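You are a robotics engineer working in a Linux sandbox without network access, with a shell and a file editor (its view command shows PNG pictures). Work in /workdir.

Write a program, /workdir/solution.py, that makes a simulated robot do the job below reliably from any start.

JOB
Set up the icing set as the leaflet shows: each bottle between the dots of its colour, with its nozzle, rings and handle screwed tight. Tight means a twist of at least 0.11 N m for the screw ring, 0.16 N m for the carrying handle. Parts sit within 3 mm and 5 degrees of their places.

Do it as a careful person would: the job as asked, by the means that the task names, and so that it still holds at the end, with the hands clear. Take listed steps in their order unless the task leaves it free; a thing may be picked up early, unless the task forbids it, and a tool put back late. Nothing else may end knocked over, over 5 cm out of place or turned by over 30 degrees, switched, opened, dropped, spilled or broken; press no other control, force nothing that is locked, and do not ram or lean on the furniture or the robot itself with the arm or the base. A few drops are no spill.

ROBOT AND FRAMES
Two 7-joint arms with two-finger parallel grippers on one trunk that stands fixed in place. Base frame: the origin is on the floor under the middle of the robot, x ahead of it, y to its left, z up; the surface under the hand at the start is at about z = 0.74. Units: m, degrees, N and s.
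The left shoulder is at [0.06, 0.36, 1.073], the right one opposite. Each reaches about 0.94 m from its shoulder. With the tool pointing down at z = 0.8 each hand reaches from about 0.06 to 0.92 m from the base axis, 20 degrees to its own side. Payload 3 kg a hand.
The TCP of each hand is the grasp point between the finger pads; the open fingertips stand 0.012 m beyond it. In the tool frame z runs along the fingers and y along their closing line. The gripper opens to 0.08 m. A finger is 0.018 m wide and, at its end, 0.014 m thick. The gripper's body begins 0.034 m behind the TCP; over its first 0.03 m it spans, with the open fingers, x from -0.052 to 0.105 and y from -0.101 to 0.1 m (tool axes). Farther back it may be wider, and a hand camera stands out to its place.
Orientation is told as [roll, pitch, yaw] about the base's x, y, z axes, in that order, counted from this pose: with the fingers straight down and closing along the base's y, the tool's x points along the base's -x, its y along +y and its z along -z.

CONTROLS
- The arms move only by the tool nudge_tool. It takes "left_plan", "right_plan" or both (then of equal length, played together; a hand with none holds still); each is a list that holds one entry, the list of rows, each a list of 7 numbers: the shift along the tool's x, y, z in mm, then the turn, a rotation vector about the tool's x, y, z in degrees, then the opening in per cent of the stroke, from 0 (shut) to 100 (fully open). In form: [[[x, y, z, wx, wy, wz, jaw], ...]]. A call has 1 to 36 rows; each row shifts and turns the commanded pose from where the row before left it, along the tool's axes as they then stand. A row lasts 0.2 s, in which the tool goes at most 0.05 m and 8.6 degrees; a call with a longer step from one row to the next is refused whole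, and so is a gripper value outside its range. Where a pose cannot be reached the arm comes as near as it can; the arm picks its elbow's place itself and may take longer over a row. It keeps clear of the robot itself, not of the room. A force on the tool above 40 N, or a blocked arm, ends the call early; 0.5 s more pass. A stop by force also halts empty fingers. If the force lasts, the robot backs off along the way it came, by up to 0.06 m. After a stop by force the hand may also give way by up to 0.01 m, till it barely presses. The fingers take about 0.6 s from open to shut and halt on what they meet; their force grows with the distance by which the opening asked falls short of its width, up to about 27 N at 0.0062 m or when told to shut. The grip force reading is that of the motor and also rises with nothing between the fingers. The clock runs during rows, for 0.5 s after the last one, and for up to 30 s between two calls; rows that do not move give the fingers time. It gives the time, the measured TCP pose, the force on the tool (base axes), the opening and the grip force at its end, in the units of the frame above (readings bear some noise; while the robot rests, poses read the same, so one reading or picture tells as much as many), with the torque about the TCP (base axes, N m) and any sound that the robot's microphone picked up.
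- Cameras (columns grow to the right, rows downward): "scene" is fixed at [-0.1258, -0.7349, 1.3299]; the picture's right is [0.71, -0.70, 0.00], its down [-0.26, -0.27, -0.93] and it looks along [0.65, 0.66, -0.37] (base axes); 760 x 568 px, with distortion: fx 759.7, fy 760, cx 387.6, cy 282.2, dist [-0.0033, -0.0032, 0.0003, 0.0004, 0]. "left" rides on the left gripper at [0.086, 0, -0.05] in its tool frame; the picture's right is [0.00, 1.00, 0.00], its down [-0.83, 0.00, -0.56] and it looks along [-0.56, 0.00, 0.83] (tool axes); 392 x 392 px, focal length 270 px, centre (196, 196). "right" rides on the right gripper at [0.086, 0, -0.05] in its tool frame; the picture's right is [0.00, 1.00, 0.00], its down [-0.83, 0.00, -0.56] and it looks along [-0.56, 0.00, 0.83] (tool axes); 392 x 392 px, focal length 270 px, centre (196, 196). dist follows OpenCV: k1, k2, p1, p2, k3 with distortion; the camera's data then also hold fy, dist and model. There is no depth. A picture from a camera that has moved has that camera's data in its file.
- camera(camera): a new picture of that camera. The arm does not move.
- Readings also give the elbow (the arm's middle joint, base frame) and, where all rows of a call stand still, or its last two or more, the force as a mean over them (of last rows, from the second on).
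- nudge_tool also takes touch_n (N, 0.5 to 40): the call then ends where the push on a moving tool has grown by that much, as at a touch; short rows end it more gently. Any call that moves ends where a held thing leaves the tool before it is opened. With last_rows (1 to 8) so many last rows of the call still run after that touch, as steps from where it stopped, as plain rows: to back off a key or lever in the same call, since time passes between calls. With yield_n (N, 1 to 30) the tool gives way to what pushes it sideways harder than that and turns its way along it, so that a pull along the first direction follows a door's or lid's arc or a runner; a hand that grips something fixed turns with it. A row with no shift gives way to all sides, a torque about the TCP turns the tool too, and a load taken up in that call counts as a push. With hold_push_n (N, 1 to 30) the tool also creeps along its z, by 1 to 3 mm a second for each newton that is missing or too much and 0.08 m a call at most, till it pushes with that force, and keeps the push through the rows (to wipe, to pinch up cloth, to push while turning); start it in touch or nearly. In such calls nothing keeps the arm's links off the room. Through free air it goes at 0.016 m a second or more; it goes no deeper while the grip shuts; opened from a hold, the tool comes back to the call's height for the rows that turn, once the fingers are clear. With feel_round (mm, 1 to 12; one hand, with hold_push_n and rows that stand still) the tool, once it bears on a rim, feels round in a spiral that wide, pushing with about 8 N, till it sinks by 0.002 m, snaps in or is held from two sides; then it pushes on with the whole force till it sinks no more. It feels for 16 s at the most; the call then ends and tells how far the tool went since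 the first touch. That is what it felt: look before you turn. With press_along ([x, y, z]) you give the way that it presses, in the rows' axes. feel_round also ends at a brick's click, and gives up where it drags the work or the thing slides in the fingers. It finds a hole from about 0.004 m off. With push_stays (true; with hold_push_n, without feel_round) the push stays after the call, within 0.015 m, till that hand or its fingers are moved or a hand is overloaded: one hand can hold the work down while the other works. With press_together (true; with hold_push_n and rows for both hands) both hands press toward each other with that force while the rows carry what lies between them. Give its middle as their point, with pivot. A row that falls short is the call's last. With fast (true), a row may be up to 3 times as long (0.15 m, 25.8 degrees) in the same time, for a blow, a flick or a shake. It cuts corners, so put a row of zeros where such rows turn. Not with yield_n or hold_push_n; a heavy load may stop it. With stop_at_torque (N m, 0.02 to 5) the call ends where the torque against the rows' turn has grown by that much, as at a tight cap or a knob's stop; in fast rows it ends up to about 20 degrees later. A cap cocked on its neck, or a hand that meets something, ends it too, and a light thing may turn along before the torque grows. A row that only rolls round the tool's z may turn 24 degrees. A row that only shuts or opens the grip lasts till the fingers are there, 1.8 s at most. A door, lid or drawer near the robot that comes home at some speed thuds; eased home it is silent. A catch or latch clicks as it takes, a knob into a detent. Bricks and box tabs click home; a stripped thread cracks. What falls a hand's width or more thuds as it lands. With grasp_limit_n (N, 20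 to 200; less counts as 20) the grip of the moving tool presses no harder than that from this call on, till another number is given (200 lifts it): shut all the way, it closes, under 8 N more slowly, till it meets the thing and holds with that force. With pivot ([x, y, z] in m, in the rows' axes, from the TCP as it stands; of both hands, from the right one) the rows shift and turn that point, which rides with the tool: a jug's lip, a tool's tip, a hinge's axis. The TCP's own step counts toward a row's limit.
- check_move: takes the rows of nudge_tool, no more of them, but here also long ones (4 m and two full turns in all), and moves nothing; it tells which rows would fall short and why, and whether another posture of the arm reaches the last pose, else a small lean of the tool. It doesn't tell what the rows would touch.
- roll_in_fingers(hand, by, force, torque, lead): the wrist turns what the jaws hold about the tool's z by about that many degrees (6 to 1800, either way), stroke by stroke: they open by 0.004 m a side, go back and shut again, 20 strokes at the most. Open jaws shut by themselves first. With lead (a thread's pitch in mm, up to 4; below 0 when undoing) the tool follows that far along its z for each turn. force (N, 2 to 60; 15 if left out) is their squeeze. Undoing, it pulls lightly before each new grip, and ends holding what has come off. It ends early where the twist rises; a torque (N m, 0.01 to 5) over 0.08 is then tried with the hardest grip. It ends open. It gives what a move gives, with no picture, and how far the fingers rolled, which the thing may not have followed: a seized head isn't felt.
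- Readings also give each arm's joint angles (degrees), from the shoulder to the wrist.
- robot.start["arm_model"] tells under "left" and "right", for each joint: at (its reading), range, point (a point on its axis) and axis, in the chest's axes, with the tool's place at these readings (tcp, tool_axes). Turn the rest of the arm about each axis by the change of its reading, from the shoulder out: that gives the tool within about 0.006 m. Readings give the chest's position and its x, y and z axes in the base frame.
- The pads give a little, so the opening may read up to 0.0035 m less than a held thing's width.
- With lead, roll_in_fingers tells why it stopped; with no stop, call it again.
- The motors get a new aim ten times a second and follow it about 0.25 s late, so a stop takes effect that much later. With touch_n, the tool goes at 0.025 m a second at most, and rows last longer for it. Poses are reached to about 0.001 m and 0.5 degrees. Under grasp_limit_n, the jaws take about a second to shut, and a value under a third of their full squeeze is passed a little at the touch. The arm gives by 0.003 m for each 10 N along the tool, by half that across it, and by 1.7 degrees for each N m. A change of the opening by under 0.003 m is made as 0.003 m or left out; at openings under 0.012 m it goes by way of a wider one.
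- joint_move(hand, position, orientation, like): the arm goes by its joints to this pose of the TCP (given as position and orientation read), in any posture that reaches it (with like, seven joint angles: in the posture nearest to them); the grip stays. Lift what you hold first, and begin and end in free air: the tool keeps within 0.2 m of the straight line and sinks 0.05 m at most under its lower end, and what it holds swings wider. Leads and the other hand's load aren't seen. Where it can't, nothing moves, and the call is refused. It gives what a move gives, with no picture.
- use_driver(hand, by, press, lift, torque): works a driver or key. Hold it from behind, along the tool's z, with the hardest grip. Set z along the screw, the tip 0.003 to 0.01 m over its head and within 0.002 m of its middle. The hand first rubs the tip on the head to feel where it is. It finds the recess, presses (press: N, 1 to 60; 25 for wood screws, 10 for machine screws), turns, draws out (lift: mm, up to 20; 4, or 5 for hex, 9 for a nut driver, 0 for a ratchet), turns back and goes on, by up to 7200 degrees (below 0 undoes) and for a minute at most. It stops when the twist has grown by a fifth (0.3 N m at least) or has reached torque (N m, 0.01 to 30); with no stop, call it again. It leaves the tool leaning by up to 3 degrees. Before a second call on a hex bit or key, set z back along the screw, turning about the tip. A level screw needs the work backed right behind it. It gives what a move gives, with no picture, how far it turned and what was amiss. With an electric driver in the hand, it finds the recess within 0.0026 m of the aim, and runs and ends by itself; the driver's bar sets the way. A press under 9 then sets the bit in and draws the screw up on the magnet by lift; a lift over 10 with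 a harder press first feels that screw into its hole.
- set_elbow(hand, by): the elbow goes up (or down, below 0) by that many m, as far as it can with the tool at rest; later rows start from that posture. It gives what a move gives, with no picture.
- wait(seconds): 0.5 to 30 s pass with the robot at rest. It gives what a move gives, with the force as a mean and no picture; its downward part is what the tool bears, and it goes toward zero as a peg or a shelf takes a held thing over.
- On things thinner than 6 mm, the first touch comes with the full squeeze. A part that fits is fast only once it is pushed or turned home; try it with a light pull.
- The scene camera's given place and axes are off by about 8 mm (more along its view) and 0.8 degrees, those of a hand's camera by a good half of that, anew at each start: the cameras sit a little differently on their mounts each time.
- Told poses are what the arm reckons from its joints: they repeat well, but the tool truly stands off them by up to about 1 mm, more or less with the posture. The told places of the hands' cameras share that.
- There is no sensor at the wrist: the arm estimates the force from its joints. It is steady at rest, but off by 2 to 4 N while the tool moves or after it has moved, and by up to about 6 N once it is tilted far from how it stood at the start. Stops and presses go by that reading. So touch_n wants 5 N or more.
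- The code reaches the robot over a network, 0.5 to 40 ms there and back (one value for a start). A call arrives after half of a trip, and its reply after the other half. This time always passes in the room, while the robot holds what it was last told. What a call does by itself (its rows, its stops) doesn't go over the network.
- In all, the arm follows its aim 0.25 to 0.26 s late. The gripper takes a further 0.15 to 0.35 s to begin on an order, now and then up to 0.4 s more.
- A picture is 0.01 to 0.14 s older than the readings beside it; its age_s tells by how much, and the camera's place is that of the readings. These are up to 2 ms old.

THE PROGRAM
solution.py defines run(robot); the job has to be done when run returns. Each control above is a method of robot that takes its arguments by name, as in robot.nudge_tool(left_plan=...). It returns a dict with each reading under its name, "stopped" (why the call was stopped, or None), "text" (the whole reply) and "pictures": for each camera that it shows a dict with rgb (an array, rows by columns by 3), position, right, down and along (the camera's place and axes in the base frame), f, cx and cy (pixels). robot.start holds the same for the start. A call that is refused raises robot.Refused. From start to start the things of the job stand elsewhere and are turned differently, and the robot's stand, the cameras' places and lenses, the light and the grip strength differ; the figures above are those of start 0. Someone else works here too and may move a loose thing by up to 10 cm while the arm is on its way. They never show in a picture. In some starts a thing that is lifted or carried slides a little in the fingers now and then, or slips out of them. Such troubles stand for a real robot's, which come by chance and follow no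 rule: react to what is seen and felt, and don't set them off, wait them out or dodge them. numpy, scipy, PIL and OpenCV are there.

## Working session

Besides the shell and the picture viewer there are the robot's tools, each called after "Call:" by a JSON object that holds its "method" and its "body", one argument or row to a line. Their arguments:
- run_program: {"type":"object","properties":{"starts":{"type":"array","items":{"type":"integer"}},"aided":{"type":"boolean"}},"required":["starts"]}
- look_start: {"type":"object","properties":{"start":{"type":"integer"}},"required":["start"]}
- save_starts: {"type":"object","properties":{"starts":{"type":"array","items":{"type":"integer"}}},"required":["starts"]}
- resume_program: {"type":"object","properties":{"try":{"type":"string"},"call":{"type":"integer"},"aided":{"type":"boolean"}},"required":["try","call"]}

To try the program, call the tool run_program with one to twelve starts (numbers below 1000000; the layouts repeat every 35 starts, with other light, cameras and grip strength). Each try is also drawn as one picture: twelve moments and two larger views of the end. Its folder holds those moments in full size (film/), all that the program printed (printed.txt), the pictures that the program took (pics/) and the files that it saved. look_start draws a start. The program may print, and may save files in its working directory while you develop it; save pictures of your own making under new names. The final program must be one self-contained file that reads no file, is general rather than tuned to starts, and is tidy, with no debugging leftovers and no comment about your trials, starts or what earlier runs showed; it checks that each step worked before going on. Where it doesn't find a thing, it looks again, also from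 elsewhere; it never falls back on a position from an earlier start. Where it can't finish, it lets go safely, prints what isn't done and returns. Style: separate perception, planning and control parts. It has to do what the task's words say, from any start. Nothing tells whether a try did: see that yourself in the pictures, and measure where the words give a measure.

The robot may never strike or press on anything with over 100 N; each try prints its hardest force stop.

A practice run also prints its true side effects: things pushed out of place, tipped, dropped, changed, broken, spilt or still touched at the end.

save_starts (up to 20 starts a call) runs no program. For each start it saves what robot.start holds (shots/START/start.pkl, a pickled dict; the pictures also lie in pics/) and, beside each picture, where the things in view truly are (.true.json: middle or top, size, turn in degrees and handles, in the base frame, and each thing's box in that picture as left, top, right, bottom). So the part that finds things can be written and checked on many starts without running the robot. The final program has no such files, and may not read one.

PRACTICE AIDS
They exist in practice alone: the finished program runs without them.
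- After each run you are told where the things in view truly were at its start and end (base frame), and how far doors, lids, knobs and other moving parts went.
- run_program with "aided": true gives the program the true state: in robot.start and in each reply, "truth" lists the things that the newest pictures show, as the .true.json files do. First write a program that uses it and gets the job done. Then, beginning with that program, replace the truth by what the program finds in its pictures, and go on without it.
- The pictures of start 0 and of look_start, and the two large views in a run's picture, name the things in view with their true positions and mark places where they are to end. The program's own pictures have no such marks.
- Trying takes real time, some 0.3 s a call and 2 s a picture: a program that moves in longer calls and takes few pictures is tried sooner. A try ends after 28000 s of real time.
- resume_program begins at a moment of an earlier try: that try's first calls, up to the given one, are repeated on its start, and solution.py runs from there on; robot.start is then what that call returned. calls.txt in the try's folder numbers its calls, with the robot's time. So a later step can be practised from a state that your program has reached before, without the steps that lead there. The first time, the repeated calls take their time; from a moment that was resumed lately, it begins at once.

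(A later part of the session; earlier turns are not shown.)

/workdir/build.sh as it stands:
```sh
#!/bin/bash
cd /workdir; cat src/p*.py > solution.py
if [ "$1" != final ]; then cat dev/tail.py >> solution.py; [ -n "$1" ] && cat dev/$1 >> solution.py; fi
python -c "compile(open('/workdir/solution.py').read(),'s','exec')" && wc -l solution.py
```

```bash
cd /workdir; cat dev/x_drop.py; ./build.sh x_drop.py
```

```text
# ---- practice build: lets parts fall on purpose and skips the screwing ----
_rng = np.random.default_rng()
_D.dropped = Counter(); _D.armed = None
_take0 = Job.take
def _take(s, part, move):
    arm = _take0(s, part, move)
    if arm and _D.dropped[part] == 0:
        _D.dropped[part] += 1
        if _rng.random() < DROP.get(part.kind.name, 0): _D.armed = _rng.uniform(0.04, 0.26)
    return arm
Job.take = _take
DROP = dict(bottle=.5, nozzle=.8, ring=.8, handle=.9)
_run0 = Arm.run
def _runx(s, legs):
    if _D.armed is None or not s.load: return _run0(s, legs)
    d, _D.armed = _D.armed, None
    poses = [p for leg in legs for p in leg.rows(0.028, 6.5)]
    cum = np.cumsum([a.gap(b)[0] for a, b in zip([s.aim] + poses, poses)]); k = min(int((cum < d).sum()), len(poses) - 1)
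    poses = poses[:k + 3]; steps = [a.inverse() @ b for a, b in zip([s.aim] + poses, poses)]
    rows = [[float(x) for x in [*(1000 * q.p), *Rotation.from_matrix(q.R).as_rotvec(degrees=True)]] + [0.0 if i < k else float(100 * (s.opening + 0.012) / STROKE)] for i, q in enumerate(steps)]
    part = s.load[0]; s.note(s.robot.nudge_tool(**{f"{s.side}_plan": [rows]})); s.aim = s.pose
    _log('DROP', part.name, 'after %.3f' % d, 'at', _r(poses[k].p, 3)); s.jaw = s.opening
    s.nudge([[0] * 6] * 6)
    raise Setback(f"dropped {part.name}")
Arm.run = _runx
def _tighten(s, arm, part, seat):
    arm.withdraw(); part.seated = True; s.tight.add(part)
Job.tighten = _tighten
def _perform(s):
    sc = s.scene; out = []
    steps = ([(sc.bottles[c].name, partial(s.seat_bottle, c), lambda c=c: sc.bottles[c].seated, lambda: True) for c in COLOURS]
             + [(sc.nozzles[c].name, partial(s.seat_nozzle, c), lambda c=c: sc.nozzles[c].seated, lambda c=c: sc.bottles[c].seated) for c in COLOURS]
             + [('ring ' + c, partial(s.screw_ring, c), lambda c=c: s.ring_on.get(c) in s.tight, lambda c=c: sc.bottles[c].seated and sc.nozzles[c].seated) for c in COLOURS]
             + [('handle', s.screw_handle, lambda: sc.handle in s.tight, lambda: True)])
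    for name, act, done, can in steps:
        t0 = _D.t
        for k in range(5):
            any(s.attempt(s.prepare) for _ in range(2))
            if done() or not can() or k == 4 or _D.t - t0 > 500: break
            s.attempt(act)
        _log('STEP', name, 'ok' if done() else 'FAILED' if can() else 'skipped', 'tries', k, '%.0fs' % (_D.t - t0))
        if not done(): out.append(name)
    s.attempt(s.finish); return out
Job.perform = _perform
def print(*a):
    _log('PRINT', *a)
    if not a[0].startswith('Setback'): _bi.print('%.0f' % _D.t, *a)
2435 solution.py
```

Call:
{"method": "run_program", "body": {
  "starts": [90,91,92,93,94,95,96,98,99,100,101,102],
  "aided": true
}}

```text
start 90: the program ran to its end; ended at 1481 s after 502 calls; force stops 0; side effects: none; picture: runs/024_start90/film.png
truly, at the start (base frame, m): marble caddy middle [0.703, 0.08, 0.764], turned -98.0 degrees; chocolate icing bottle middle [0.601, 0.342, 0.789], turned 132.0 degrees; silver star nozzle middle [0.84, -0.195, 0.767], turned -75.0 degrees; pink icing bottle middle [0.735, 0.291, 0.789], turned 63.0 degrees; gold round nozzle middle [0.811, -0.088, 0.767], turned -75.0 degrees; green icing bottle middle [0.634, 0.254, 0.789], turned -80.0 degrees; blue leaf nozzle middle [0.825, -0.142, 0.767], turned -75.0 degrees; screw ring middle [0.549, 0.026, 0.747], turned -60.0 degrees; screw ring middle [0.564, -0.112, 0.747], turned -70.0 degrees; screw ring middle [0.704, -0.206, 0.747], turned -162.0 degrees; carrying handle middle [0.86, -0.276, 0.759], turned -38.0 degrees; icing set leaflet middle [0.954, 0.241, 0.873], turned -90.0 degrees; nozzle rack middle [0.833, -0.17, 0.753], turned -75.0 degrees
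truly, at the end (base frame, m): marble caddy middle [0.703, 0.08, 0.764], turned -98.0 degrees; chocolate icing bottle middle [0.738, 0.124, 0.799], turned 52.0 degrees; silver star nozzle middle [0.352, -0.021, 0.761], turned -12.0 degrees; pink icing bottle middle [0.649, 0.089, 0.799], turned -8.0 degrees; gold round nozzle middle [0.649, 0.089, 0.861], turned 128.0 degrees; green icing bottle middle [0.724, 0.029, 0.799], turned -68.0 degrees; blue leaf nozzle middle [0.724, 0.029, 0.861], turned -55.0 degrees; screw ring middle [0.649, 0.089, 0.852], turned -49.0 degrees; screw ring middle [0.724, 0.029, 0.852], turned -50.0 degrees; screw ring middle [0.704, -0.206, 0.747], turned -162.0 degrees; carrying handle middle [0.703, 0.08, 0.85], turned -58.0 degrees
1481 Not done: silver nozzle; ring chocolate.
sim 1481 real 2945 calls 502 views 104

start 91: the simulator could not run this start; take another

start 92: the program ran to its end; ended at 1300 s after 494 calls; force stops 0; side effects: none; picture: runs/024_start92/film.png
truly, at the start (base frame, m): marble caddy middle [0.471, 0.154, 0.764], turned -2.0 degrees; chocolate icing bottle middle [0.696, 0.406, 0.789], turned -85.0 degrees; silver star nozzle middle [0.736, -0.137, 0.767], turned -109.0 degrees; pink icing bottle middle [0.638, 0.225, 0.789], turned -119.0 degrees; gold round nozzle middle [0.772, -0.033, 0.767], turned -109.0 degrees; green icing bottle middle [0.683, 0.305, 0.789], turned -30.0 degrees; blue leaf nozzle middle [0.754, -0.085, 0.767], turned -109.0 degrees; screw ring middle [0.699, 0.108, 0.747], turned -54.0 degrees; screw ring middle [0.592, -0.032, 0.747], turned -82.0 degrees; screw ring middle [0.579, -0.157, 0.747], turned -75.0 degrees; carrying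 handle middle [0.717, -0.192, 0.824], turned -109.0 degrees; nozzle rack middle [0.744, -0.113, 0.753], turned -109.0 degrees; icing set leaflet middle [0.857, 0.362, 0.873], turned -92.0 degrees
truly, at the end (base frame, m): marble caddy middle [0.471, 0.154, 0.764], turned -2.0 degrees; chocolate icing bottle middle [0.424, 0.183, 0.799], turned -122.0 degrees; silver star nozzle middle [0.424, 0.183, 0.861], turned 13.0 degrees; pink icing bottle middle [0.469, 0.098, 0.799], turned 179.0 degrees; gold round nozzle middle [0.469, 0.097, 0.861], turned -19.0 degrees; green icing bottle middle [0.52, 0.181, 0.799], turned 118.0 degrees; blue leaf nozzle middle [0.52, 0.181, 0.861], turned -103.0 degrees; screw ring middle [0.52, 0.181, 0.852], turned -100.0 degrees; screw ring middle [0.469, 0.098, 0.852], turned -101.0 degrees; screw ring middle [0.424, 0.183, 0.852], turned -48.0 degrees; carrying handle middle [0.471, 0.154, 0.85], turned -74.0 degrees
1300 The icing set is assembled.
sim 1300 real 2815 calls 494 views 96

start 93: the simulator could not run this start; take another

start 94: the program ran to its end; ended at 1266 s after 489 calls; force stops 1, the hardest at 40 N; side effects: none; picture: runs/024_start94/film.png
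truly, at the start (base frame, m): marble caddy middle [0.563, 0.198, 0.764], turned -79.0 degrees; chocolate icing bottle middle [0.578, 0.485, 0.789], turned -73.0 degrees; silver star nozzle middle [0.768, -0.043, 0.767], turned -106.0 degrees; pink icing bottle middle [0.642, 0.378, 0.789], turned -92.0 degrees; gold round nozzle middle [0.799, 0.062, 0.767], turned -106.0 degrees; green icing bottle middle [0.494, 0.366, 0.789], turned -127.0 degrees; blue leaf nozzle middle [0.784, 0.009, 0.767], turned -106.0 degrees; screw ring middle [0.602, 0.043, 0.747], turned 28.0 degrees; screw ring middle [0.553, -0.03, 0.747], turned 172.0 degrees; screw ring middle [0.539, -0.085, 0.747], turned -74.0 degrees; carrying handle middle [0.752, -0.099, 0.824], turned -106.0 degrees; nozzle rack middle [0.775, -0.019, 0.753], turned -106.0 degrees; icing set leaflet middle [0.822, 0.375, 0.873], turned -85.0 degrees
truly, at the end (base frame, m): marble caddy middle [0.563, 0.198, 0.764], turned -79.0 degrees; chocolate icing bottle middle [0.581, 0.25, 0.799], turned 162.0 degrees; silver star nozzle middle [0.582, 0.25, 0.861], turned -131.0 degrees; pink icing bottle middle [0.509, 0.187, 0.799], turned -79.0 degrees; gold round nozzle middle [0.508, 0.187, 0.861], turned 36.0 degrees; green icing bottle middle [0.601, 0.157, 0.799], turned -138.0 degrees; blue leaf nozzle middle [0.601, 0.156, 0.861], turned -45.0 degrees; screw ring middle [0.509, 0.187, 0.852], turned 9.0 degrees; screw ring middle [0.601, 0.157, 0.852], turned -168.0 degrees; screw ring middle [0.581, 0.25, 0.852], turned -46.0 degrees; carrying handle middle [0.563, 0.198, 0.85], turned -86.0 degrees
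1266 The icing set is assembled.
sim 1266 real 2483 calls 489 views 102

start 95: the program ran to its end; ended at 1791 s after 630 calls; force stops 0; side effects: none; picture: runs/024_start95/film.png
truly, at the start (base frame, m): marble caddy middle [0.627, 0.204, 0.764], turned 83.0 degrees; chocolate icing bottle middle [0.745, 0.482, 0.789], turned -42.0 degrees; silver star nozzle middle [0.771, -0.116, 0.767], turned -118.0 degrees; pink icing bottle middle [0.683, 0.388, 0.789], turned -71.0 degrees; gold round nozzle middle [0.823, -0.019, 0.767], turned -118.0 degrees; green icing bottle middle [0.586, 0.362, 0.789], turned -170.0 degrees; blue leaf nozzle middle [0.797, -0.067, 0.767], turned -118.0 degrees; screw ring middle [0.617, 0.038, 0.747], turned 165.0 degrees; screw ring middle [0.552, 0.036, 0.747], turned 15.0 degrees; screw ring middle [0.522, -0.115, 0.747], turned -69.0 degrees; carrying handle middle [0.726, -0.175, 0.772], turned 29.0 degrees; icing set leaflet middle [0.903, 0.442, 0.873], turned -91.0 degrees; nozzle rack middle [0.783, -0.094, 0.753], turned -118.0 degrees
truly, at the end (base frame, m): marble caddy middle [0.627, 0.204, 0.764], turned 83.0 degrees; chocolate icing bottle middle [0.594, 0.16, 0.799], turned 53.0 degrees; silver star nozzle middle [0.593, 0.16, 0.861], turned -25.0 degrees; pink icing bottle middle [0.391, 0.101, 0.762], turned -117.0 degrees; gold round nozzle middle [0.823, -0.019, 0.767], turned -118.0 degrees; green icing bottle middle [0.606, 0.255, 0.799], turned 23.0 degrees; blue leaf nozzle middle [0.606, 0.256, 0.861], turned 38.0 degrees; screw ring middle [0.606, 0.255, 0.852], turned -130.0 degrees; screw ring middle [0.594, 0.16, 0.852], turned 24.0 degrees; screw ring middle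 [0.505, -0.115, 0.747], turned -83.0 degrees; carrying handle middle [0.627, 0.204, 0.85], turned -35.0 degrees
1791 Not done: pink bottle; gold nozzle; ring pink.
sim 1791 real 3574 calls 630 views 138

start 96: the program ran to its end; ended at 1801 s after 626 calls; force stops 0; side effects: none; picture: runs/024_start96/film.png
truly, at the start (base frame, m): marble caddy middle [0.725, 0.193, 0.764], turned -88.0 degrees; chocolate icing bottle middle [0.629, 0.478, 0.789], turned 107.0 degrees; silver star nozzle middle [0.771, -0.122, 0.767], turned -99.0 degrees; pink icing bottle middle [0.774, 0.395, 0.789], turned -119.0 degrees; gold round nozzle middle [0.789, -0.014, 0.767], turned -99.0 degrees; green icing bottle middle [0.553, 0.347, 0.789], turned -98.0 degrees; blue leaf nozzle middle [0.78, -0.068, 0.767], turned -99.0 degrees; screw ring middle [0.691, 0.015, 0.747], turned -74.0 degrees; screw ring middle [0.659, -0.061, 0.747], turned -104.0 degrees; screw ring middle [0.689, -0.129, 0.747], turned -99.0 degrees; carrying handle middle [0.752, -0.196, 0.76], turned -79.0 degrees; nozzle rack middle [0.775, -0.098, 0.753], turned -99.0 degrees; icing set leaflet middle [0.948, 0.268, 0.873], turned -89.0 degrees
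truly, at the end (base frame, m): marble caddy middle [0.725, 0.193, 0.764], turned -88.0 degrees; chocolate icing bottle middle [0.751, 0.242, 0.799], turned 62.0 degrees; silver star nozzle middle [0.751, 0.242, 0.861], turned 108.0 degrees; pink icing bottle middle [0.669, 0.192, 0.799], turned -178.0 degrees; gold round nozzle middle [0.562, 0.049, 0.76], turned -68.0 degrees; green icing bottle middle [0.755, 0.146, 0.799], turned -147.0 degrees; blue leaf nozzle middle [0.755, 0.146, 0.861], turned 146.0 degrees; screw ring middle [0.751, 0.242, 0.852], turned 132.0 degrees; screw ring middle [0.755, 0.146, 0.852], turned -101.0 degrees; screw ring middle [0.689, -0.129, 0.747], turned -99.0 degrees; carrying handle middle [0.725, 0.193, 0.85], turned -142.0 degrees
1802 Not done: gold nozzle; ring pink.
sim 1802 real 3439 calls 626 views 122

start 98: the program did not end by itself; ended at 760 s after 283 calls; force stops 0; side effects: none; picture: runs/024_start98/film.png
truly, at the start (base frame, m): marble caddy middle [0.694, 0.017, 0.764], turned 179.0 degrees; chocolate icing bottle middle [0.692, 0.36, 0.789], turned -107.0 degrees; silver star nozzle middle [0.837, -0.27, 0.767], turned -89.0 degrees; pink icing bottle middle [0.753, 0.155, 0.789], turned -71.0 degrees; gold round nozzle middle [0.836, -0.16, 0.767], turned -89.0 degrees; green icing bottle middle [0.653, 0.226, 0.789], turned -18.0 degrees; blue leaf nozzle middle [0.836, -0.215, 0.767], turned -89.0 degrees; screw ring middle [0.707, -0.113, 0.747], turned -94.0 degrees; screw ring middle [0.628, -0.159, 0.747], turned -78.0 degrees; screw ring middle [0.761, -0.222, 0.747], turned -60.0 degrees; carrying handle middle [0.837, -0.328, 0.824], turned -89.0 degrees; icing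 set leaflet middle [0.977, 0.19, 0.873], turned -82.0 degrees
truly, at the end (base frame, m): marble caddy middle [0.694, 0.017, 0.764], turned 179.0 degrees; chocolate icing bottle middle [0.742, -0.012, 0.799], turned 59.0 degrees; silver star nozzle middle [0.772, -0.184, 0.749], turned 142.0 degrees; pink icing bottle middle [0.695, 0.072, 0.799], turned 179.0 degrees; gold round nozzle middle [0.695, 0.072, 0.861], turned 30.0 degrees; green icing bottle middle [0.646, -0.011, 0.799], turned 29.0 degrees; blue leaf nozzle middle [0.654, -0.126, 0.748], turned 157.0 degrees; screw ring middle [0.707, -0.113, 0.747], turned -94.0 degrees; screw ring middle [0.628, -0.159, 0.747], turned -78.0 degrees; screw ring middle [0.76, -0.223, 0.747], turned -59.0 degrees; carrying handle middle [0.837, -0.329, 0.824], turned -89.0 degrees; nozzle rack middle [0.836, -0.245, 0.753], turned -89.0 degrees

start 99: the program ran to its end; ended at 1069 s after 389 calls; force stops 0; side effects: none; picture: runs/024_start99/film.png
truly, at the start (base frame, m): marble caddy middle [0.494, 0.111, 0.764], turned 91.0 degrees; chocolate icing bottle middle [0.609, 0.377, 0.789], turned -109.0 degrees; silver star nozzle middle [0.691, -0.168, 0.767], turned -99.0 degrees; pink icing bottle middle [0.644, 0.303, 0.789], turned 175.0 degrees; gold round nozzle middle [0.708, -0.06, 0.767], turned -99.0 degrees; green icing bottle middle [0.529, 0.274, 0.789], turned -5.0 degrees; blue leaf nozzle middle [0.7, -0.114, 0.767], turned -99.0 degrees; screw ring middle [0.639, 0.02, 0.747], turned -86.0 degrees; screw ring middle [0.549, -0.1, 0.747], turned -85.0 degrees; screw ring middle [0.564, -0.222, 0.747], turned 118.0 degrees; carrying handle middle [0.683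, -0.226, 0.824], turned -99.0 degrees; icing set leaflet middle [0.839, 0.343, 0.873], turned -92.0 degrees; nozzle rack middle [0.695, -0.144, 0.753], turned -99.0 degrees
truly, at the end (base frame, m): marble caddy middle [0.494, 0.111, 0.764], turned 91.0 degrees; chocolate icing bottle middle [0.467, 0.062, 0.799], turned 151.0 degrees; silver star nozzle middle [0.645, -0.078, 0.749], turned 141.0 degrees; pink icing bottle middle [0.55, 0.111, 0.799], turned 91.0 degrees; gold round nozzle middle [0.55, 0.11, 0.861], turned -76.0 degrees; green icing bottle middle [0.465, 0.158, 0.799], turned 31.0 degrees; blue leaf nozzle middle [0.465, 0.158, 0.861], turned -29.0 degrees; screw ring middle [0.55, 0.111, 0.852], turned 160.0 degrees; screw ring middle [0.465, 0.158, 0.852], turned -69.0 degrees; screw ring middle [0.564, -0.222, 0.747], turned 118.0 degrees; carrying handle middle [0.494, 0.111, 0.85], turned -54.0 degrees
1069 Not done: silver nozzle; ring chocolate.
sim 1069 real 2374 calls 389 views 85

start 100: the program ran to its end; ended at 990 s after 396 calls; force stops 0; side effects: none; picture: runs/024_start100/film.png
truly, at the start (base frame, m): marble caddy middle [0.546, 0.077, 0.764], turned -95.0 degrees; chocolate icing bottle middle [0.681, 0.449, 0.789], turned 65.0 degrees; silver star nozzle middle [0.714, -0.176, 0.767], turned -104.0 degrees; pink icing bottle middle [0.685, 0.226, 0.789], turned -70.0 degrees; gold round nozzle middle [0.74, -0.069, 0.767], turned -104.0 degrees; green icing bottle middle [0.577, 0.234, 0.789], turned 98.0 degrees; blue leaf nozzle middle [0.727, -0.122, 0.767], turned -104.0 degrees; screw ring middle [0.525, -0.074, 0.747], turned -70.0 degrees; screw ring middle [0.536, -0.143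, 0.747], turned -128.0 degrees; screw ring middle [0.479, -0.204, 0.747], turned -74.0 degrees; carrying handle middle [0.7, -0.232, 0.824], turned -104.0 degrees; nozzle rack middle [0.72, -0.152, 0.753], turned -104.0 degrees; icing set leaflet middle [0.845, 0.284, 0.873], turned -88.0 degrees
truly, at the end (base frame, m): marble caddy middle [0.546, 0.077, 0.764], turned -95.0 degrees; chocolate icing bottle middle [0.578, 0.123, 0.799], turned -35.0 degrees; silver star nozzle middle [0.579, 0.122, 0.861], turned -73.0 degrees; pink icing bottle middle [0.491, 0.081, 0.799], turned -4.0 degrees; gold round nozzle middle [0.735, -0.06, 0.763], turned -143.0 degrees; green icing bottle middle [0.57, 0.026, 0.799], turned 115.0 degrees; blue leaf nozzle middle [0.571, 0.026, 0.861], turned -56.0 degrees; screw ring middle [0.578, 0.123, 0.852], turned -102.0 degrees; screw ring middle [0.479, -0.204, 0.747], turned -74.0 degrees
990 Not done: gold nozzle; ring pink.
sim 990 real 2393 calls 396 views 89

start 101: the program ran to its end; ended at 2127 s after 727 calls; force stops 0; side effects: none; picture: runs/024_start101/film.png
truly, at the start (base frame, m): marble caddy middle [0.684, 0.114, 0.764], turned -171.0 degrees; chocolate icing bottle middle [0.806, 0.399, 0.789], turned 94.0 degrees; silver star nozzle middle [0.781, -0.203, 0.767], turned -92.0 degrees; pink icing bottle middle [0.747, 0.32, 0.789], turned -106.0 degrees; gold round nozzle middle [0.784, -0.093, 0.767], turned -92.0 degrees; green icing bottle middle [0.604, 0.292, 0.789], turned -98.0 degrees; blue leaf nozzle middle [0.782, -0.148, 0.767], turned -92.0 degrees; screw ring middle [0.613, -0.037, 0.747], turned -101.0 degrees; screw ring middle [0.68, -0.114, 0.747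], turned 51.0 degrees; screw ring middle [0.585, -0.16, 0.747], turned -69.0 degrees; carrying handle middle [0.779, -0.261, 0.824], turned -92.0 degrees; nozzle rack middle [0.781, -0.178, 0.753], turned -92.0 degrees
truly, at the end (base frame, m): marble caddy middle [0.684, 0.114, 0.764], turned -171.0 degrees; chocolate icing bottle middle [0.737, 0.093, 0.799], turned 159.0 degrees; silver star nozzle middle [0.737, 0.093, 0.861], turned -51.0 degrees; pink icing bottle middle [0.676, 0.169, 0.799], turned 9.0 degrees; gold round nozzle middle [0.676, 0.169, 0.861], turned 151.0 degrees; green icing bottle middle [0.641, 0.079, 0.799], turned 39.0 degrees; blue leaf nozzle middle [0.607, 0.017, 0.748], turned -124.0 degrees; screw ring middle [0.676, 0.169, 0.852], turned 157.0 degrees; screw ring middle [0.737, 0.093, 0.852], turned 76.0 degrees; screw ring middle [0.585, -0.16, 0.747], turned -69.0 degrees; carrying handle middle [0.684, 0.114, 0.85], turned -59.0 degrees
2127 Not done: blue nozzle; ring green.
sim 2127 real 4090 calls 727 views 156

start 102: the program ran to its end; ended at 2286 s after 892 calls; force stops 0; side effects: none; picture: runs/024_start102/film.png
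truly, at the start (base frame, m): marble caddy middle [0.57, 0.122, 0.764], turned -177.0 degrees; chocolate icing bottle middle [0.632, 0.407, 0.789], turned -94.0 degrees; silver star nozzle middle [0.739, -0.131, 0.767], turned -62.0 degrees; pink icing bottle middle [0.671, 0.285, 0.789], turned -96.0 degrees; gold round nozzle middle [0.687, -0.034, 0.767], turned -62.0 degrees; green icing bottle middle [0.59, 0.326, 0.789], turned 83.0 degrees; blue leaf nozzle middle [0.713, -0.082, 0.767], turned -62.0 degrees; screw ring middle [0.427, 0.098, 0.747], turned -88.0 degrees; screw ring middle [0.499, -0.106, 0.747], turned -105.0 degrees; screw ring middle [0.533, -0.012, 0.747], turned -6.0 degrees; carrying handle middle [0.767, -0.182, 0.824], turned -62.0 degrees; icing set leaflet middle [0.844, 0.346, 0.873], turned -97.0 degrees; nozzle rack middle [0.727, -0.109, 0.753], turned -62.0 degrees
truly, at the end (base frame, m): marble caddy middle [0.57, 0.122, 0.764], turned -177.0 degrees; chocolate icing bottle middle [0.62, 0.098, 0.799], turned -27.0 degrees; silver star nozzle middle [0.62, 0.098, 0.861], turned -108.0 degrees; pink icing bottle middle [0.567, 0.178, 0.799], turned -87.0 degrees; gold round nozzle middle [0.567, 0.178, 0.861], turned 166.0 degrees; green icing bottle middle [0.524, 0.092, 0.799], turned -147.0 degrees; blue leaf nozzle middle [0.524, 0.092, 0.861], turned -20.0 degrees; screw ring middle [0.567, 0.178, 0.852], turned -116.0 degrees; screw ring middle [0.62, 0.098, 0.852], turned -100.0 degrees; screw ring middle [0.523, 0.087, 0.872], turned -6.0 degrees; carrying handle middle [0.57, 0.122, 0.85], turned 74.0 degrees
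2286 Not done: ring green.
sim 2286 real 4117 calls 892 views 206
```

```bash
cd /workdir; free -m; for s in 91 93 98; do echo == $s; ls runs/024_start$s 2>/dev/null | grep -vE "^(v[0-9]|scene)" | tr '\n' ' '; tail -n 4 runs/024_start$s/log.txt | cut -c1-200; tail -n 3 runs/024_start$s/printed.txt; tail -n 2 runs/024_start$s/calls.txt | cut -c1-200; done; dmesg 2>/dev/null | tail -3; df -h /workdir | tail -1
```

```text
               total        used        free      shared  buff/cache   available
Mem:            3984         369        3202          13         648        3615
Swap:              0           0           0
== 91
log.txt mount_left.pkl mount_right.pkl pics printed.txt solution.py  104.0   #52 nudge l 6  [0.772, 0.4243, 0.8985] [-0.0, -1.0, -68.0] F [0.3, 1.0, 0.1] op 0.0799 j-4,40,-2,86,3,54,-75   
 104.0   #53 view 17 left
 106.2   #54 nudge l 7  [0.7607, 0.3956, 0.8994] [0.0, -1.0, -23.0] F [0.4, 0.9, -0.3] op 0.0799 j6,38,-11,90,9,52,-31   
 108.1   #55 nudge l 7  [0.7492, 0.3686, 0.8993] [0.0, -1.0, 22.0] F [0.3, 0.5, 1.6] op 0.0799 j15,37,-19,94,14,51,13   
== 93
log.txt mount_left.pkl mount_right.pkl pics printed.txt solution.py  102.7   #51 nudge l 5  [0.6327, 0.3678, 0.9052] [-0.0, -1.0, -42.0] F [-2.3, -1.4, -2.3] op 0.08 j-1,17,-0,123,1,40,-44   
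 102.7   #52 view 17 left
 104.7   #53 nudge l 7  [0.634, 0.337, 0.9056] [0.0, -1.0, 3.0] F [-1.2, -1.7, 0.1] op 0.08 j8,17,-6,122,2,40,4   
 106.6   #54 nudge l 7  [0.636, 0.3075, 0.9053] [0.0, -1.0, 48.0] F [-2.5, 0.1, -0.7] op 0.08 j16,18,-11,121,4,40,50   
== 98
calls.txt film film.png log.txt mount_left.pkl mount_right.pkl pics printed.txt solution.py  754.3     TRUE silver star nozzle [0.772, -0.184, 0.749] yaw 142.0 tilt 105 was [0.837, -0.27, 0.767]
 756.7   #281 nudge r 6  [0.7922, -0.2757, 0.9664] [0.0, 4.0, 6.0] F [1.6, 0.1, 1.2] op 0.0798 j4,44,3,68,-2,73,2   
 759.5   #282 nudge r 7  [0.7989, -0.3187, 0.9671] [0.0, 6.0, 52.0] F [0.7, 0.1, 1.5] op 0.0798 j-1,44,8,67,-11,73,-43   
 759.5   #283 view 68 right
282 759.5 s nudge_tool
283 759.9 s camera
/dev/vda        252G  6.0G   76G   8% /tail: cannot open 'runs/024_start91/calls.txt' for reading: No such file or directory
tail: cannot open 'runs/024_start93/calls.txt' for reading: No such file or directory
```

```bash
cd /workdir; for s in 90 95 96 99 100 101 102 94 98; do ./S 24 $s; done | cut -c1-900
```

```text
## 024_start90
f.64/1(0,e2) f.78/0(0,e1) f.81/0(0,e2) f.75/0(0,e1) f.55/94(94,e1) f.81/0(0,e1) f.80/0(0,e3) f.74/0(0,e1) f.89/0(0,e3) f.92/0(0,e1) f.75/0(0,e1) 
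95.5 DROP green bottle 0.059 f.79/0(0,e1) f.86/0(0,e1) green bottle ok t2 79s 
235.7 DROP gold nozzle 0.143 f.73/108(105,e1) f.79/105(105,e1) elbow drag elbow f.73/108(105,e1) f.79/106(105,e0) drag f.74/109(105,e1) f.74/105(105,e1) relay f.67/104(104,e0) f.66/105(104,e1) relay hand_over gold nozzle ok t2 562s elbow 
823.0 DROP silver nozzle 0.180 f.52/107(105,e1) f.65/105(105,e1) relay elbow !961.3 the held thing left the tool f.67/105(105,e1) f.53/102(105,e0) relay hand_over elbow !1099.8 the held thing left the tool f.86/0(0,e1) f.76/0(0,e1) !1174.1 the fingers did not close on the silver nozz f.87/0(0,e1) f.70/0(0,e1) silver nozzle FAILED t4 390s elbow 
1262.8 DROP ring 0.120 f.90/0(0,e1) f.94/0(0,e1) ring green ok t2 87s ring chocolate skipped t0 0s f.63/93(93,e1) relay 
1371.5 DROP handle 0.204 f.64/82(81,e1) f.69/82(81,e0) relay handle ok t2 152s
## 024_start95
f.79/0(0,e2) f.84/0(0,e1) f.78/0(0,e1) f.83/0(0,e2) f.57/93(92,e2) f.95/0(0,e1) f.89/0(0,e1) f.80/0(0,e1) f.69/0(0,e2) f.94/0(0,e2) f.88/0(0,e2) 
90.0 DROP pink bottle 0.053 f.89/90(90,e0) f.92/90(90,e1) !129.1 the pink bottle is hemmed in. relay !175.5 the held thing left the tool f.89/90(90,e1) f.83/89(90,e1) drag f.87/90(90,e1) f.90/90(90,e1) drag f.90/90(90,e1) f.94/90(90,e1) drag f.90/90(90,e1) f.91/90(90,e1) drag f.89/90(90,e2) f.93/90(90,e1) drag f.89/90(90,e1) f.93/90(90,e1) relay f.94/89(90,e1) f.88/90(90,e1) relay !741.0 the held thing left the tool f.89/90(90,e1) pink bottle FAILED t4 764s relay elbow 
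849.4 DROP chocolate bottle 0.227 f.81/89(90,e0) f.75/89(90,e0) relay f.75/91(90,e2) f.75/90(90,e1) relay elbow chocolate bottle ok t2 292s gold nozzle skipped t0 0s 
1142.7 DROP blue nozzle 0.197 elbow f.86/106(105,e2) elbow f.79/105(105,e1) relay hand_over elbow blue nozzle ok t2 149s elbow 
1297.1 DROP silver nozzle 0.208 f.45/110(105,e7) f.49/103(105,e2) elbow f.52/0(105,e201) f.52/106(105,e0) f.61/103(105,e1) relay hand_over elbow silver nozzle ok t2 256s ring pink skipped t0 0s 
1543.9 DROP ring 0.068 elbow f.94/0(0,e1) elbow f.90/0(0,e1) ring green ok t2 81s elbow f.62/92(92,e2) relay 
1684.5 DROP handle 0.228 elbow f.54/94(87,e7) f.56/89(87,e2) relay f.96/0(0,e1) handle ok t2 145s
## 024_start96
f.94/0(0,e2) f.77/0(0,e2) f.80/0(0,e2) f.84/0(0,e2) f.53/95(94,e2) f.88/0(0,e0) f.87/0(0,e1) f.83/0(0,e0) f.88/0(0,e1) f.98/0(0,e1) f.87/0(0,e1) 
191.3 DROP gold nozzle 0.115 elbow f.58/94(105,e2) f.72/105(105,e2) drag elbow f.72/106(104,e2) f.74/106(104,e3) drag f.74/105(104,e2) f.72/106(104,e2) drag f.74/106(104,e2) f.73/105(104,e2) relay f.70/106(105,e2) f.76/106(105,e1) relay elbow hand_over elbow !817.9 the fingers did not close on the gold nozzle f.92/0(0,e1) f.90/0(0,e2) gold nozzle FAILED t2 672s elbow 
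864.5 DROP blue nozzle 0.115 f.78/105(105,e2) f.75/104(105,e3) relay !930.8 the fingers did not close on the blue nozzle f.88/106(105,e1) f.84/106(105,e2) relay f.83/105(105,e2) f.72/104(105,e1) relay hand_over elbow blue nozzle ok t3 342s relay elbow 
1218.7 DROP silver nozzle 0.198 f.65/106(105,e2) f.72/104(105,e1) relay hand_over elbow silver nozzle ok t2 171s ring pink skipped t0 0s 
1365.3 DROP ring 0.187 f.72/90(90,e2) f.72/91(90,e2) elbow relay f.83/180(180,e2) f.75/180(180,e2) relay hand_over elbow !1542.5 the held thing left the tool f.89/0(0,e1) f.86/0(0,e1) ring green ok t3 263s f.72/94(94,e1) relay 
1686.5 DROP handle 0.245 f.69/87(87,e1) relay elbow handle ok t2 158s
## 024_start99
f.90/0(0,e2) f.89/0(0,e1) f.79/0(0,e1) f.83/0(0,e1) f.96/0(0,e1) f.92/0(0,e1) f.90/0(0,e1) f.88/0(0,e1) f.03/0(0,e1) f.93/0(0,e1) !92.6 the held thing left the tool f.81/0(0,e1) 
131.6 DROP green bottle 0.197 f.87/0(0,e1) f.83/0(0,e1) green bottle ok t3 88s 
224.6 DROP gold nozzle 0.056 f.88/0(0,e1) f.80/0(0,e0) gold nozzle ok t2 80s relay !356.7 the held thing left the tool f.89/0(0,e1) f.87/0(0,e1) relay 
424.1 DROP handle 0.105 f.92/0(0,e1) f.90/0(0,e1) 
482.8 DROP silver nozzle 0.146 f.70/104(105,e1) f.70/103(105,e0) relay !593.6 the fingers did not close on the silver nozz elbow f.60/104(105,e0) f.68/103(105,e0) silver nozzle FAILED t4 345s 
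708.4 DROP ring 0.043 f.81/180(180,e1) f.75/176(180,e1) relay hand_over ring pink ok t2 272s !943.3 the held thing left the tool elbow f.91/0(0,e1) elbow f.88/0(0,e1) elbow ring green ok t2 101s ring chocolate skipped t0 0s
## 024_start100
f.84/0(0,e1) f.88/0(0,e2) f.82/0(0,e1) f.73/0(0,e1) f.93/0(0,e1) f.85/0(0,e1) f.85/0(0,e0) f.77/0(0,e1) f.83/0(0,e2) f.93/0(0,e2) f.84/0(0,e1) 
74.7 DROP pink bottle 0.084 f.88/0(0,e1) f.86/0(0,e2) pink bottle ok t2 131s 
156.6 DROP green bottle 0.202 f.86/0(0,e0) f.81/0(0,e2) green bottle ok t2 97s 
253.0 DROP chocolate bottle 0.233 f.73/0(0,e1) f.72/0(0,e1) chocolate bottle ok t2 136s 
392.0 DROP gold nozzle 0.067 f.50/106(80,e2) f.71/78(80,e0) !422.2 the gold nozzle is hemmed in. relay 
478.8 DROP blue nozzle 0.083 f.97/0(0,e1) f.87/0(0,e1) relay !552.0 the held thing left the tool f.96/0(0,e0) f.86/0(0,e1) gold nozzle FAILED t4 215s relay 
677.4 DROP handle 0.050 f.88/0(0,e0) f.89/0(0,e1) relay silver nozzle ok t2 131s ring pink skipped t0 0s 
785.2 DROP ring 0.102 f.92/0(0,e1) f.89/0(0,e1) elbow ring green ok t2 96s 
876.0 DROP ring 0.077 f.94/0(0,e1) f.91/0(0,e1) ring chocolate ok t2 84s elbow
## 024_start101
f.74/1(0,e1) f.85/0(0,e1) f.81/0(0,e1) f.77/0(0,e2) f.82/0(0,e1) f.90/0(0,e0) f.86/0(0,e0) f.82/0(0,e1) f.83/0(0,e1) f.96/0(0,e1) f.89/0(0,e1) 
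80.0 DROP pink bottle 0.157 elbow f.88/90(90,e1) f.82/90(90,e1) relay elbow !139.0 the held thing left the tool f.90/90(90,e2) f.87/90(90,e1) relay pink bottle ok t3 240s 
290.8 DROP chocolate bottle 0.117 f.72/91(90,e2) f.81/90(90,e1) relay f.77/89(90,e1) f.76/89(90,e1) relay chocolate bottle ok t2 256s elbow 
555.9 DROP gold nozzle 0.181 f.61/110(105,e1) f.73/108(105,e0) elbow relay hand_over elbow gold nozzle ok t2 272s 
821.0 DROP blue nozzle 0.207 f.78/106(105,e1) f.75/104(105,e1) elbow drag f.75/103(104,e1) f.77/106(104,e0) drag f.76/103(104,e1) f.73/101(104,e2) drag f.78/104(104,e1) f.74/100(104,e2) drag elbow f.75/104(104,e1) elbow f.73/101(104,e1) drag f.76/104(104,e1) elbow f.71/100(104,e2) drag f.78/103(104,e1) elbow f.74/100(104,e1) drag f.75/103(104,e1) elbow f.75/100(104,e2) drag f.76/104(104,e1) elbow f.77/101(104,e1) drag f.80/105(104,e1) f.80/104(104,e1) drag elbow !1612.9 the blue nozzle could not be brought within  f.86/104(104,e2) f.79/104(104,e1) blue nozzle FAILED t2 838s elbow 
1664.4 DROP silver nozzle 0.236 f.49/101(105,e1) f.47/104(105,e1) f.47/0(105,e64) f.64/106(105,e1) relay hand_over elbow silver nozzle ok t2 208s 
1858.6 DROP ring 0.101 f.93/0(0,e1) f.88/0(0,e1) elbow ring pink ok t2 78s ring green skipped t0 0s 
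1937.9 DROP ring 0.153 f.94/0(0,e1) f.91/0(0,e1) ring chocolate ok t2 88s 
2030.8 DROP handle 0.238 f.71/0(0,e0) f.71/0(0,e1) elbow handle ok t2 111s
## 024_start102
f.85/0(0,e1) f.84/0(0,e1) f.80/0(0,e1) f.83/0(0,e1) f.97/0(0,e2) f.89/0(0,e1) f.87/0(0,e1) f.92/0(0,e1) f.99/0(0,e1) f.89/0(0,e1) 
95.3 DROP green bottle 0.119 f.76/0(0,e1) f.80/0(0,e1) green bottle ok t2 102s 
201.2 DROP chocolate bottle 0.208 f.77/0(0,e1) f.76/0(0,e1) chocolate bottle ok t2 109s 
320.9 DROP gold nozzle 0.106 f.81/105(105,e2) f.77/105(105,e2) relay elbow f.71/106(105,e1) f.73/108(105,e0) relay hand_over elbow !618.3 the held thing left the tool f.95/0(0,e1) f.92/0(0,e1) gold nozzle ok t3 386s 
696.9 DROP blue nozzle 0.224 elbow f.84/105(105,e1) f.76/104(105,e1) drag f.76/105(104,e0) f.78/105(104,e1) drag f.79/106(104,e1) f.78/106(104,e1) relay f.77/107(104,e1) f.76/105(104,e2) relay hand_over elbow blue nozzle ok t2 384s elbow 
1090.5 DROP silver nozzle 0.152 f.71/101(105,e3) f.66/104(105,e2) relay f.72/104(104,e1) f.65/102(104,e1) relay hand_over !1331.2 the held thing left the tool elbow f.85/0(0,e1) f.79/0(0,e1) elbow silver nozzle ok t3 335s 
1418.8 DROP ring 0.099 f.90/0(0,e1) f.91/0(0,e1) relay WRIST elbow ring pink ok t2 134s 
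1548.2 DROP ring 0.217 elbow f.37/92(51,e99) f.39/90(51,e88) elbow f.42/94(51,e98) f.48/0(51,e99) f.51/90(0,e243) f.32/84(0,e189) f.41/95(0,e178) f.34/0(0,e100) f.44/0(0,e96) f.41/123(51,e130) f.34/0(51,e28) f.35/0(0,e99) !1819.2 the ring was not found. f.29/0(0,e1) f.22/0(0,e1) elbow f.29/0(0,e1) elbow f.25/0(0,e1) elbow f.00/0(0,e222) !1931.0 the blue nozzle was not found. ring green skipped t1 398s elbow 
1955.6 DROP ring 0.215 f.89/0(0,e1) f.87/0(0,e1) ring chocolate ok t2 97s !2038.9 the held thing left the tool elbow f.56/88(87,e1) f.60/88(87,e0) relay elbow !2112.1 the held thing left the tool f.74/87(88,e1) f.71/88(88,e1) relay elbow !2178.6 the held thing left the tool f.73/87(87,e1) f.67/88(87,e0) relay elbow handle ok t4 255s
## 024_start94
f.89/0(0,e1) f.89/0(0,e0) f.84/0(0,e0) f.82/0(0,e1) f.85/0(0,e0) f.93/0(0,e0) f.89/0(0,e1) f.86/0(0,e0) f.86/0(0,e1) f.00/0(0,e1) f.92/0(0,e1) 
72.9 DROP pink bottle 0.141 f.84/90(90,e1) f.80/89(90,e1) relay pink bottle ok t2 173s 
221.0 DROP chocolate bottle 0.089 f.78/0(0,e1) f.80/0(0,e1) chocolate bottle ok t2 82s 
318.8 DROP gold nozzle 0.164 f.64/107(105,e1) f.71/108(105,e1) relay hand_over elbow gold nozzle ok t2 247s elbow 
565.5 DROP blue nozzle 0.186 f.77/107(105,e2) f.76/107(105,e1) relay hand_over blue nozzle ok t2 217s 
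783.6 DROP silver nozzle 0.119 f.78/0(0,e1) f.77/0(0,e2) silver nozzle ok t2 148s elbow 
925.8 DROP ring 0.174 f.96/0(0,e1) elbow f.90/0(0,e1) ring pink ok t2 101s 
1029.9 DROP ring 0.169 f.92/0(0,e1) f.87/0(0,e1) ring green ok t2 116s elbow 
1144.4 DROP ring 0.162 f.92/0(0,e0) f.81/0(0,e0) ring chocolate ok t2 106s
## 024_start98
f.88/0(0,e1) f.86/0(0,e1) f.78/0(None,e0) f.84/0(0,e1) f.89/0(0,e1) f.87/0(0,e1) f.82/0(0,e1) f.89/0(0,e0) f.00/0(0,e1) f.85/0(0,e1) elbow 
197.7 DROP gold nozzle 0.243 f.04/0(105,e252) f.01/0(105,e252) elbow f.70/107(105,e1) f.78/106(105,e0) relay hand_over elbow gold nozzle ok t2 263s 
460.9 DROP blue nozzle 0.135 f.94/0(0,e0) f.89/0(0,e1) !530.9 the held thing left the tool f.79/105(105,e1) f.75/106(105,e1) relay !627.8 the fingers did not close on the blue nozzle f.76/106(105,e0) f.75/107(105,e1) relay !692.1 the fingers did not close on the blue nozzle f.77/104(104,e1) f.77/106(104,e1) blue nozzle FAILED t4 285s 
744.7 DROP silver nozzle 0.196 !752.0 the right arm fell short.
```

```bash
cd /workdir; ./L 24 99 30 60 200 | grep -E "find|==" | cut -c1-200;  ./L 24 98 30 60 200 | grep -E "find|==" | cut -c1-200
```

```text
 36.1 find rack [1,2,3,4,5,6,7,8,9,10,11] 2.5s | 0.92 at [0.6953,-0.1443,0.7525] tilt 0.1 err [0.3,-0.3,-0.5] tilt 0
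 47.5 find rack [1,2,3,4,5,6,7,8,9,10,11,12,13] 0.2s | 0.90 at [0.6962,-0.1434,0.7515] tilt 0.3 err [1.2,0.6,-1.5] tilt 0
 47.5 find pink bottle [1,2,3,4,5,6,7,8,9,10,11,12,13] 2.2s | 0.89 at [0.6438,0.3017,0.7893] tilt 0.2 err [-0.2,-1.3,0.3] tilt 0 yaw -0.7 | 0.04 at [0.5487,0.1138,0.7988] tilt 0.1 err [-95.3,-189.2,9.
 47.5 find green bottle [1,2,3,4,5,6,7,8,9,10,11,12,13] 2.8s | 0.79 at [0.5285,0.2735,0.7891] tilt 0.3 err [-0.5,-0.5,0.1] tilt 0 yaw -0.8 | 0.05 at [0.4681,0.16,0.7996] tilt 0.0 err [-60.9,-114.0,10.
 47.5 find chocolate bottle [1,2,3,4,5,6,7,8,9,10,11,12,13] 4.4s | 0.83 at [0.6089,0.3762,0.7892] tilt 0.1 err [-0.1,-0.8,0.2] tilt 0 yaw 0.3 | 0.18 at [0.4691,0.0598,0.7986] tilt 0.0 err [-139.9,-317
 47.5 find handle [1,2,3,4,5,6,7,8,9,10,11,12,13] 2.0s | 0.96 at [0.683,-0.2262,0.8231] tilt 0.1 err [-0.0,-0.2,-0.9] tilt 0 | 0.01 at [0.489,0.1131,0.8504] tilt 0.0 err [-194.0,339.1,26.4] tilt 0
 47.5 find ring [1,2,3,4,5,6,7,8,9,10,11,12,13] 10.6s | 0.92 at [0.5484,-0.1001,0.7463] tilt 0.0 err [-0.6,-0.1,-0.7] tilt 0 | 0.90 at [0.6386,0.0195,0.7469] tilt 0.1 err [-0.4,-0.5,-0.1] tilt 0
 47.5 find ring [1,2,3,4,5,6,7,8,9,10,11,12,13] 5.9s | 0.90 at [0.6386,0.0195,0.7469] tilt 0.1 err [-0.4,-0.5,-0.1] tilt 0 | 0.88 at [0.5634,-0.2221,0.7466] tilt 0.1 err [-0.6,-0.1,-0.4] tilt 0
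 47.5 find ring [1,2,3,4,5,6,7,8,9,10,11,12,13] 4.5s | 0.88 at [0.5634,-0.2221,0.7466] tilt 0.1 err [-0.6,-0.1,-0.4] tilt 0 | 0.54 at [0.5634,-0.2219,0.7483] tilt 179.9 err [-0.6,0.1,1.3] tilt 0
 47.5 find gold nozzle [1,2,3,4,5,6,7,8,9,10,11,12,13] 1.3s | 0.88 at [0.708,-0.0604,0.7663] tilt 0.0 err [-0.0,-0.4,-0.7] tilt 0 | 0.00 at [0.7004,-0.1141,0.7659] tilt 0.0 err [-7.6,-54.1,-1.1] tilt 
 47.5 find blue nozzle [1,2,3,4,5,6,7,8,9,10,11,12,13] 1.4s | 1.03 at [0.7003,-0.1142,0.766] tilt 0.0 err [0.3,-0.2,-1.0] tilt 0 | 1.02 at [0.7004,-0.1141,0.7659] tilt 0.0 err [0.4,-0.1,-1.1] tilt 0
 47.5 find silver nozzle [1,2,3,4,5,6,7,8,9,10,11,12,13] 1.4s | 0.93 at [0.6917,-0.1688,0.7662] tilt 0.0 err [0.7,-0.8,-0.8] tilt 0 | 0.93 at [0.6917,-0.1688,0.7661] tilt 0.0 err [0.7,-0.8,-0.9] tilt 
 47.5 == seat_bottle pink
 35.3 find rack [1,2,3,4,5,6,7,8,9,10,11] 2.3s | 0.89 at [0.8372,-0.2454,0.7522] tilt 0.2 err [0.2,-0.4,-0.8] tilt 0
 46.2 find rack [1,2,3,4,5,6,7,8,9,10,11,12,13] 0.2s | 0.88 at [0.837,-0.2452,0.7521] tilt 0.4 err [0.0,-0.2,-0.9] tilt 0
 46.2 find pink bottle [1,2,3,4,5,6,7,8,9,10,11,12,13] 2.5s | 0.86 at [0.7534,0.156,0.7893] tilt 0.3 err [0.4,1.0,0.3] tilt 0 yaw 1.5 | 0.03 at [0.6988,0.0736,0.799] tilt 0.1 err [-54.2,-81.4,10.0] ti
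 46.2 find green bottle [1,2,3,4,5,6,7,8,9,10,11,12,13] 2.8s | 0.86 at [0.653,0.2271,0.789] tilt 0.2 err [-0.0,1.1,0.0] tilt 0 yaw 0.1 | 0.08 at [0.642,-0.0071,0.7992] tilt 0.0 err [-11.0,-233.1,10.2]
 46.2 find chocolate bottle [1,2,3,4,5,6,7,8,9,10,11,12,13] 4.8s | 0.78 at [0.6915,0.3607,0.7891] tilt 0.2 | 0.10 at [0.7401,-0.0126,0.7991] tilt 0.2
 46.2 find handle [1,2,3,4,5,6,7,8,9,10,11,12,13] 2.1s | 0.84 at [0.8373,-0.3284,0.8235] tilt 0.1 err [0.3,-0.4,-0.5] tilt 0 | 0.00 at [0.8356,-0.1601,0.8235] tilt 0.0 err [-1.4,167.9,-0.5] tilt 0
 46.2 find ring [1,2,3,4,5,6,7,8,9,10,11,12,13] 13.5s | 0.89 at [0.6273,-0.1586,0.7462] tilt 0.0 err [-0.7,0.4,-0.8] tilt 0 | 0.87 at [0.7606,-0.2219,0.7458] tilt 0.0 err [-0.4,0.1,-1.2] tilt 0
 46.2 find ring [1,2,3,4,5,6,7,8,9,10,11,12,13] 7.8s | 0.87 at [0.7606,-0.2219,0.7458] tilt 0.0 err [-0.4,0.1,-1.2] tilt 0 | 0.82 at [0.7067,-0.1134,0.7463] tilt 0.1 err [-0.3,-0.4,-0.7] tilt 0
 46.2 find ring [1,2,3,4,5,6,7,8,9,10,11,12,13] 8.8s | 0.82 at [0.7067,-0.1134,0.7463] tilt 0.1 err [-0.3,-0.4,-0.7] tilt 0 | 0.53 at [0.7067,-0.1133,0.7479] tilt 179.9 err [-0.3,-0.3,0.9] tilt 0
 46.2 find gold nozzle [1,2,3,4,5,6,7,8,9,10,11,12,13] 1.4s | 0.89 at [0.8358,-0.1597,0.7667] tilt 0.0 err [-0.2,0.3,-0.3] tilt 0 | 0.00 at [0.8365,-0.2149,0.7668] tilt 0.0 err [0.5,-54.9,-0.2] tilt 0
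 46.2 find blue nozzle [1,2,3,4,5,6,7,8,9,10,11,12,13] 1.4s | 1.00 at [0.8365,-0.2149,0.7668] tilt 0.0 err [0.5,0.1,-0.2] tilt 0 | 1.00 at [0.8365,-0.2149,0.7667] tilt 0.0 err [0.5,0.1,-0.3] tilt 0
 46.2 find silver nozzle [1,2,3,4,5,6,7,8,9,10,11,12,13] 1.5s | 0.85 at [0.8368,-0.2703,0.7666] tilt 0.0 err [-0.2,-0.3,-0.4] tilt 0 | 0.85 at [0.8368,-0.2702,0.7666] tilt 0.0 err [-0.2,-0.2,-0.4] til
 46.2 == seat_bottle pink
```

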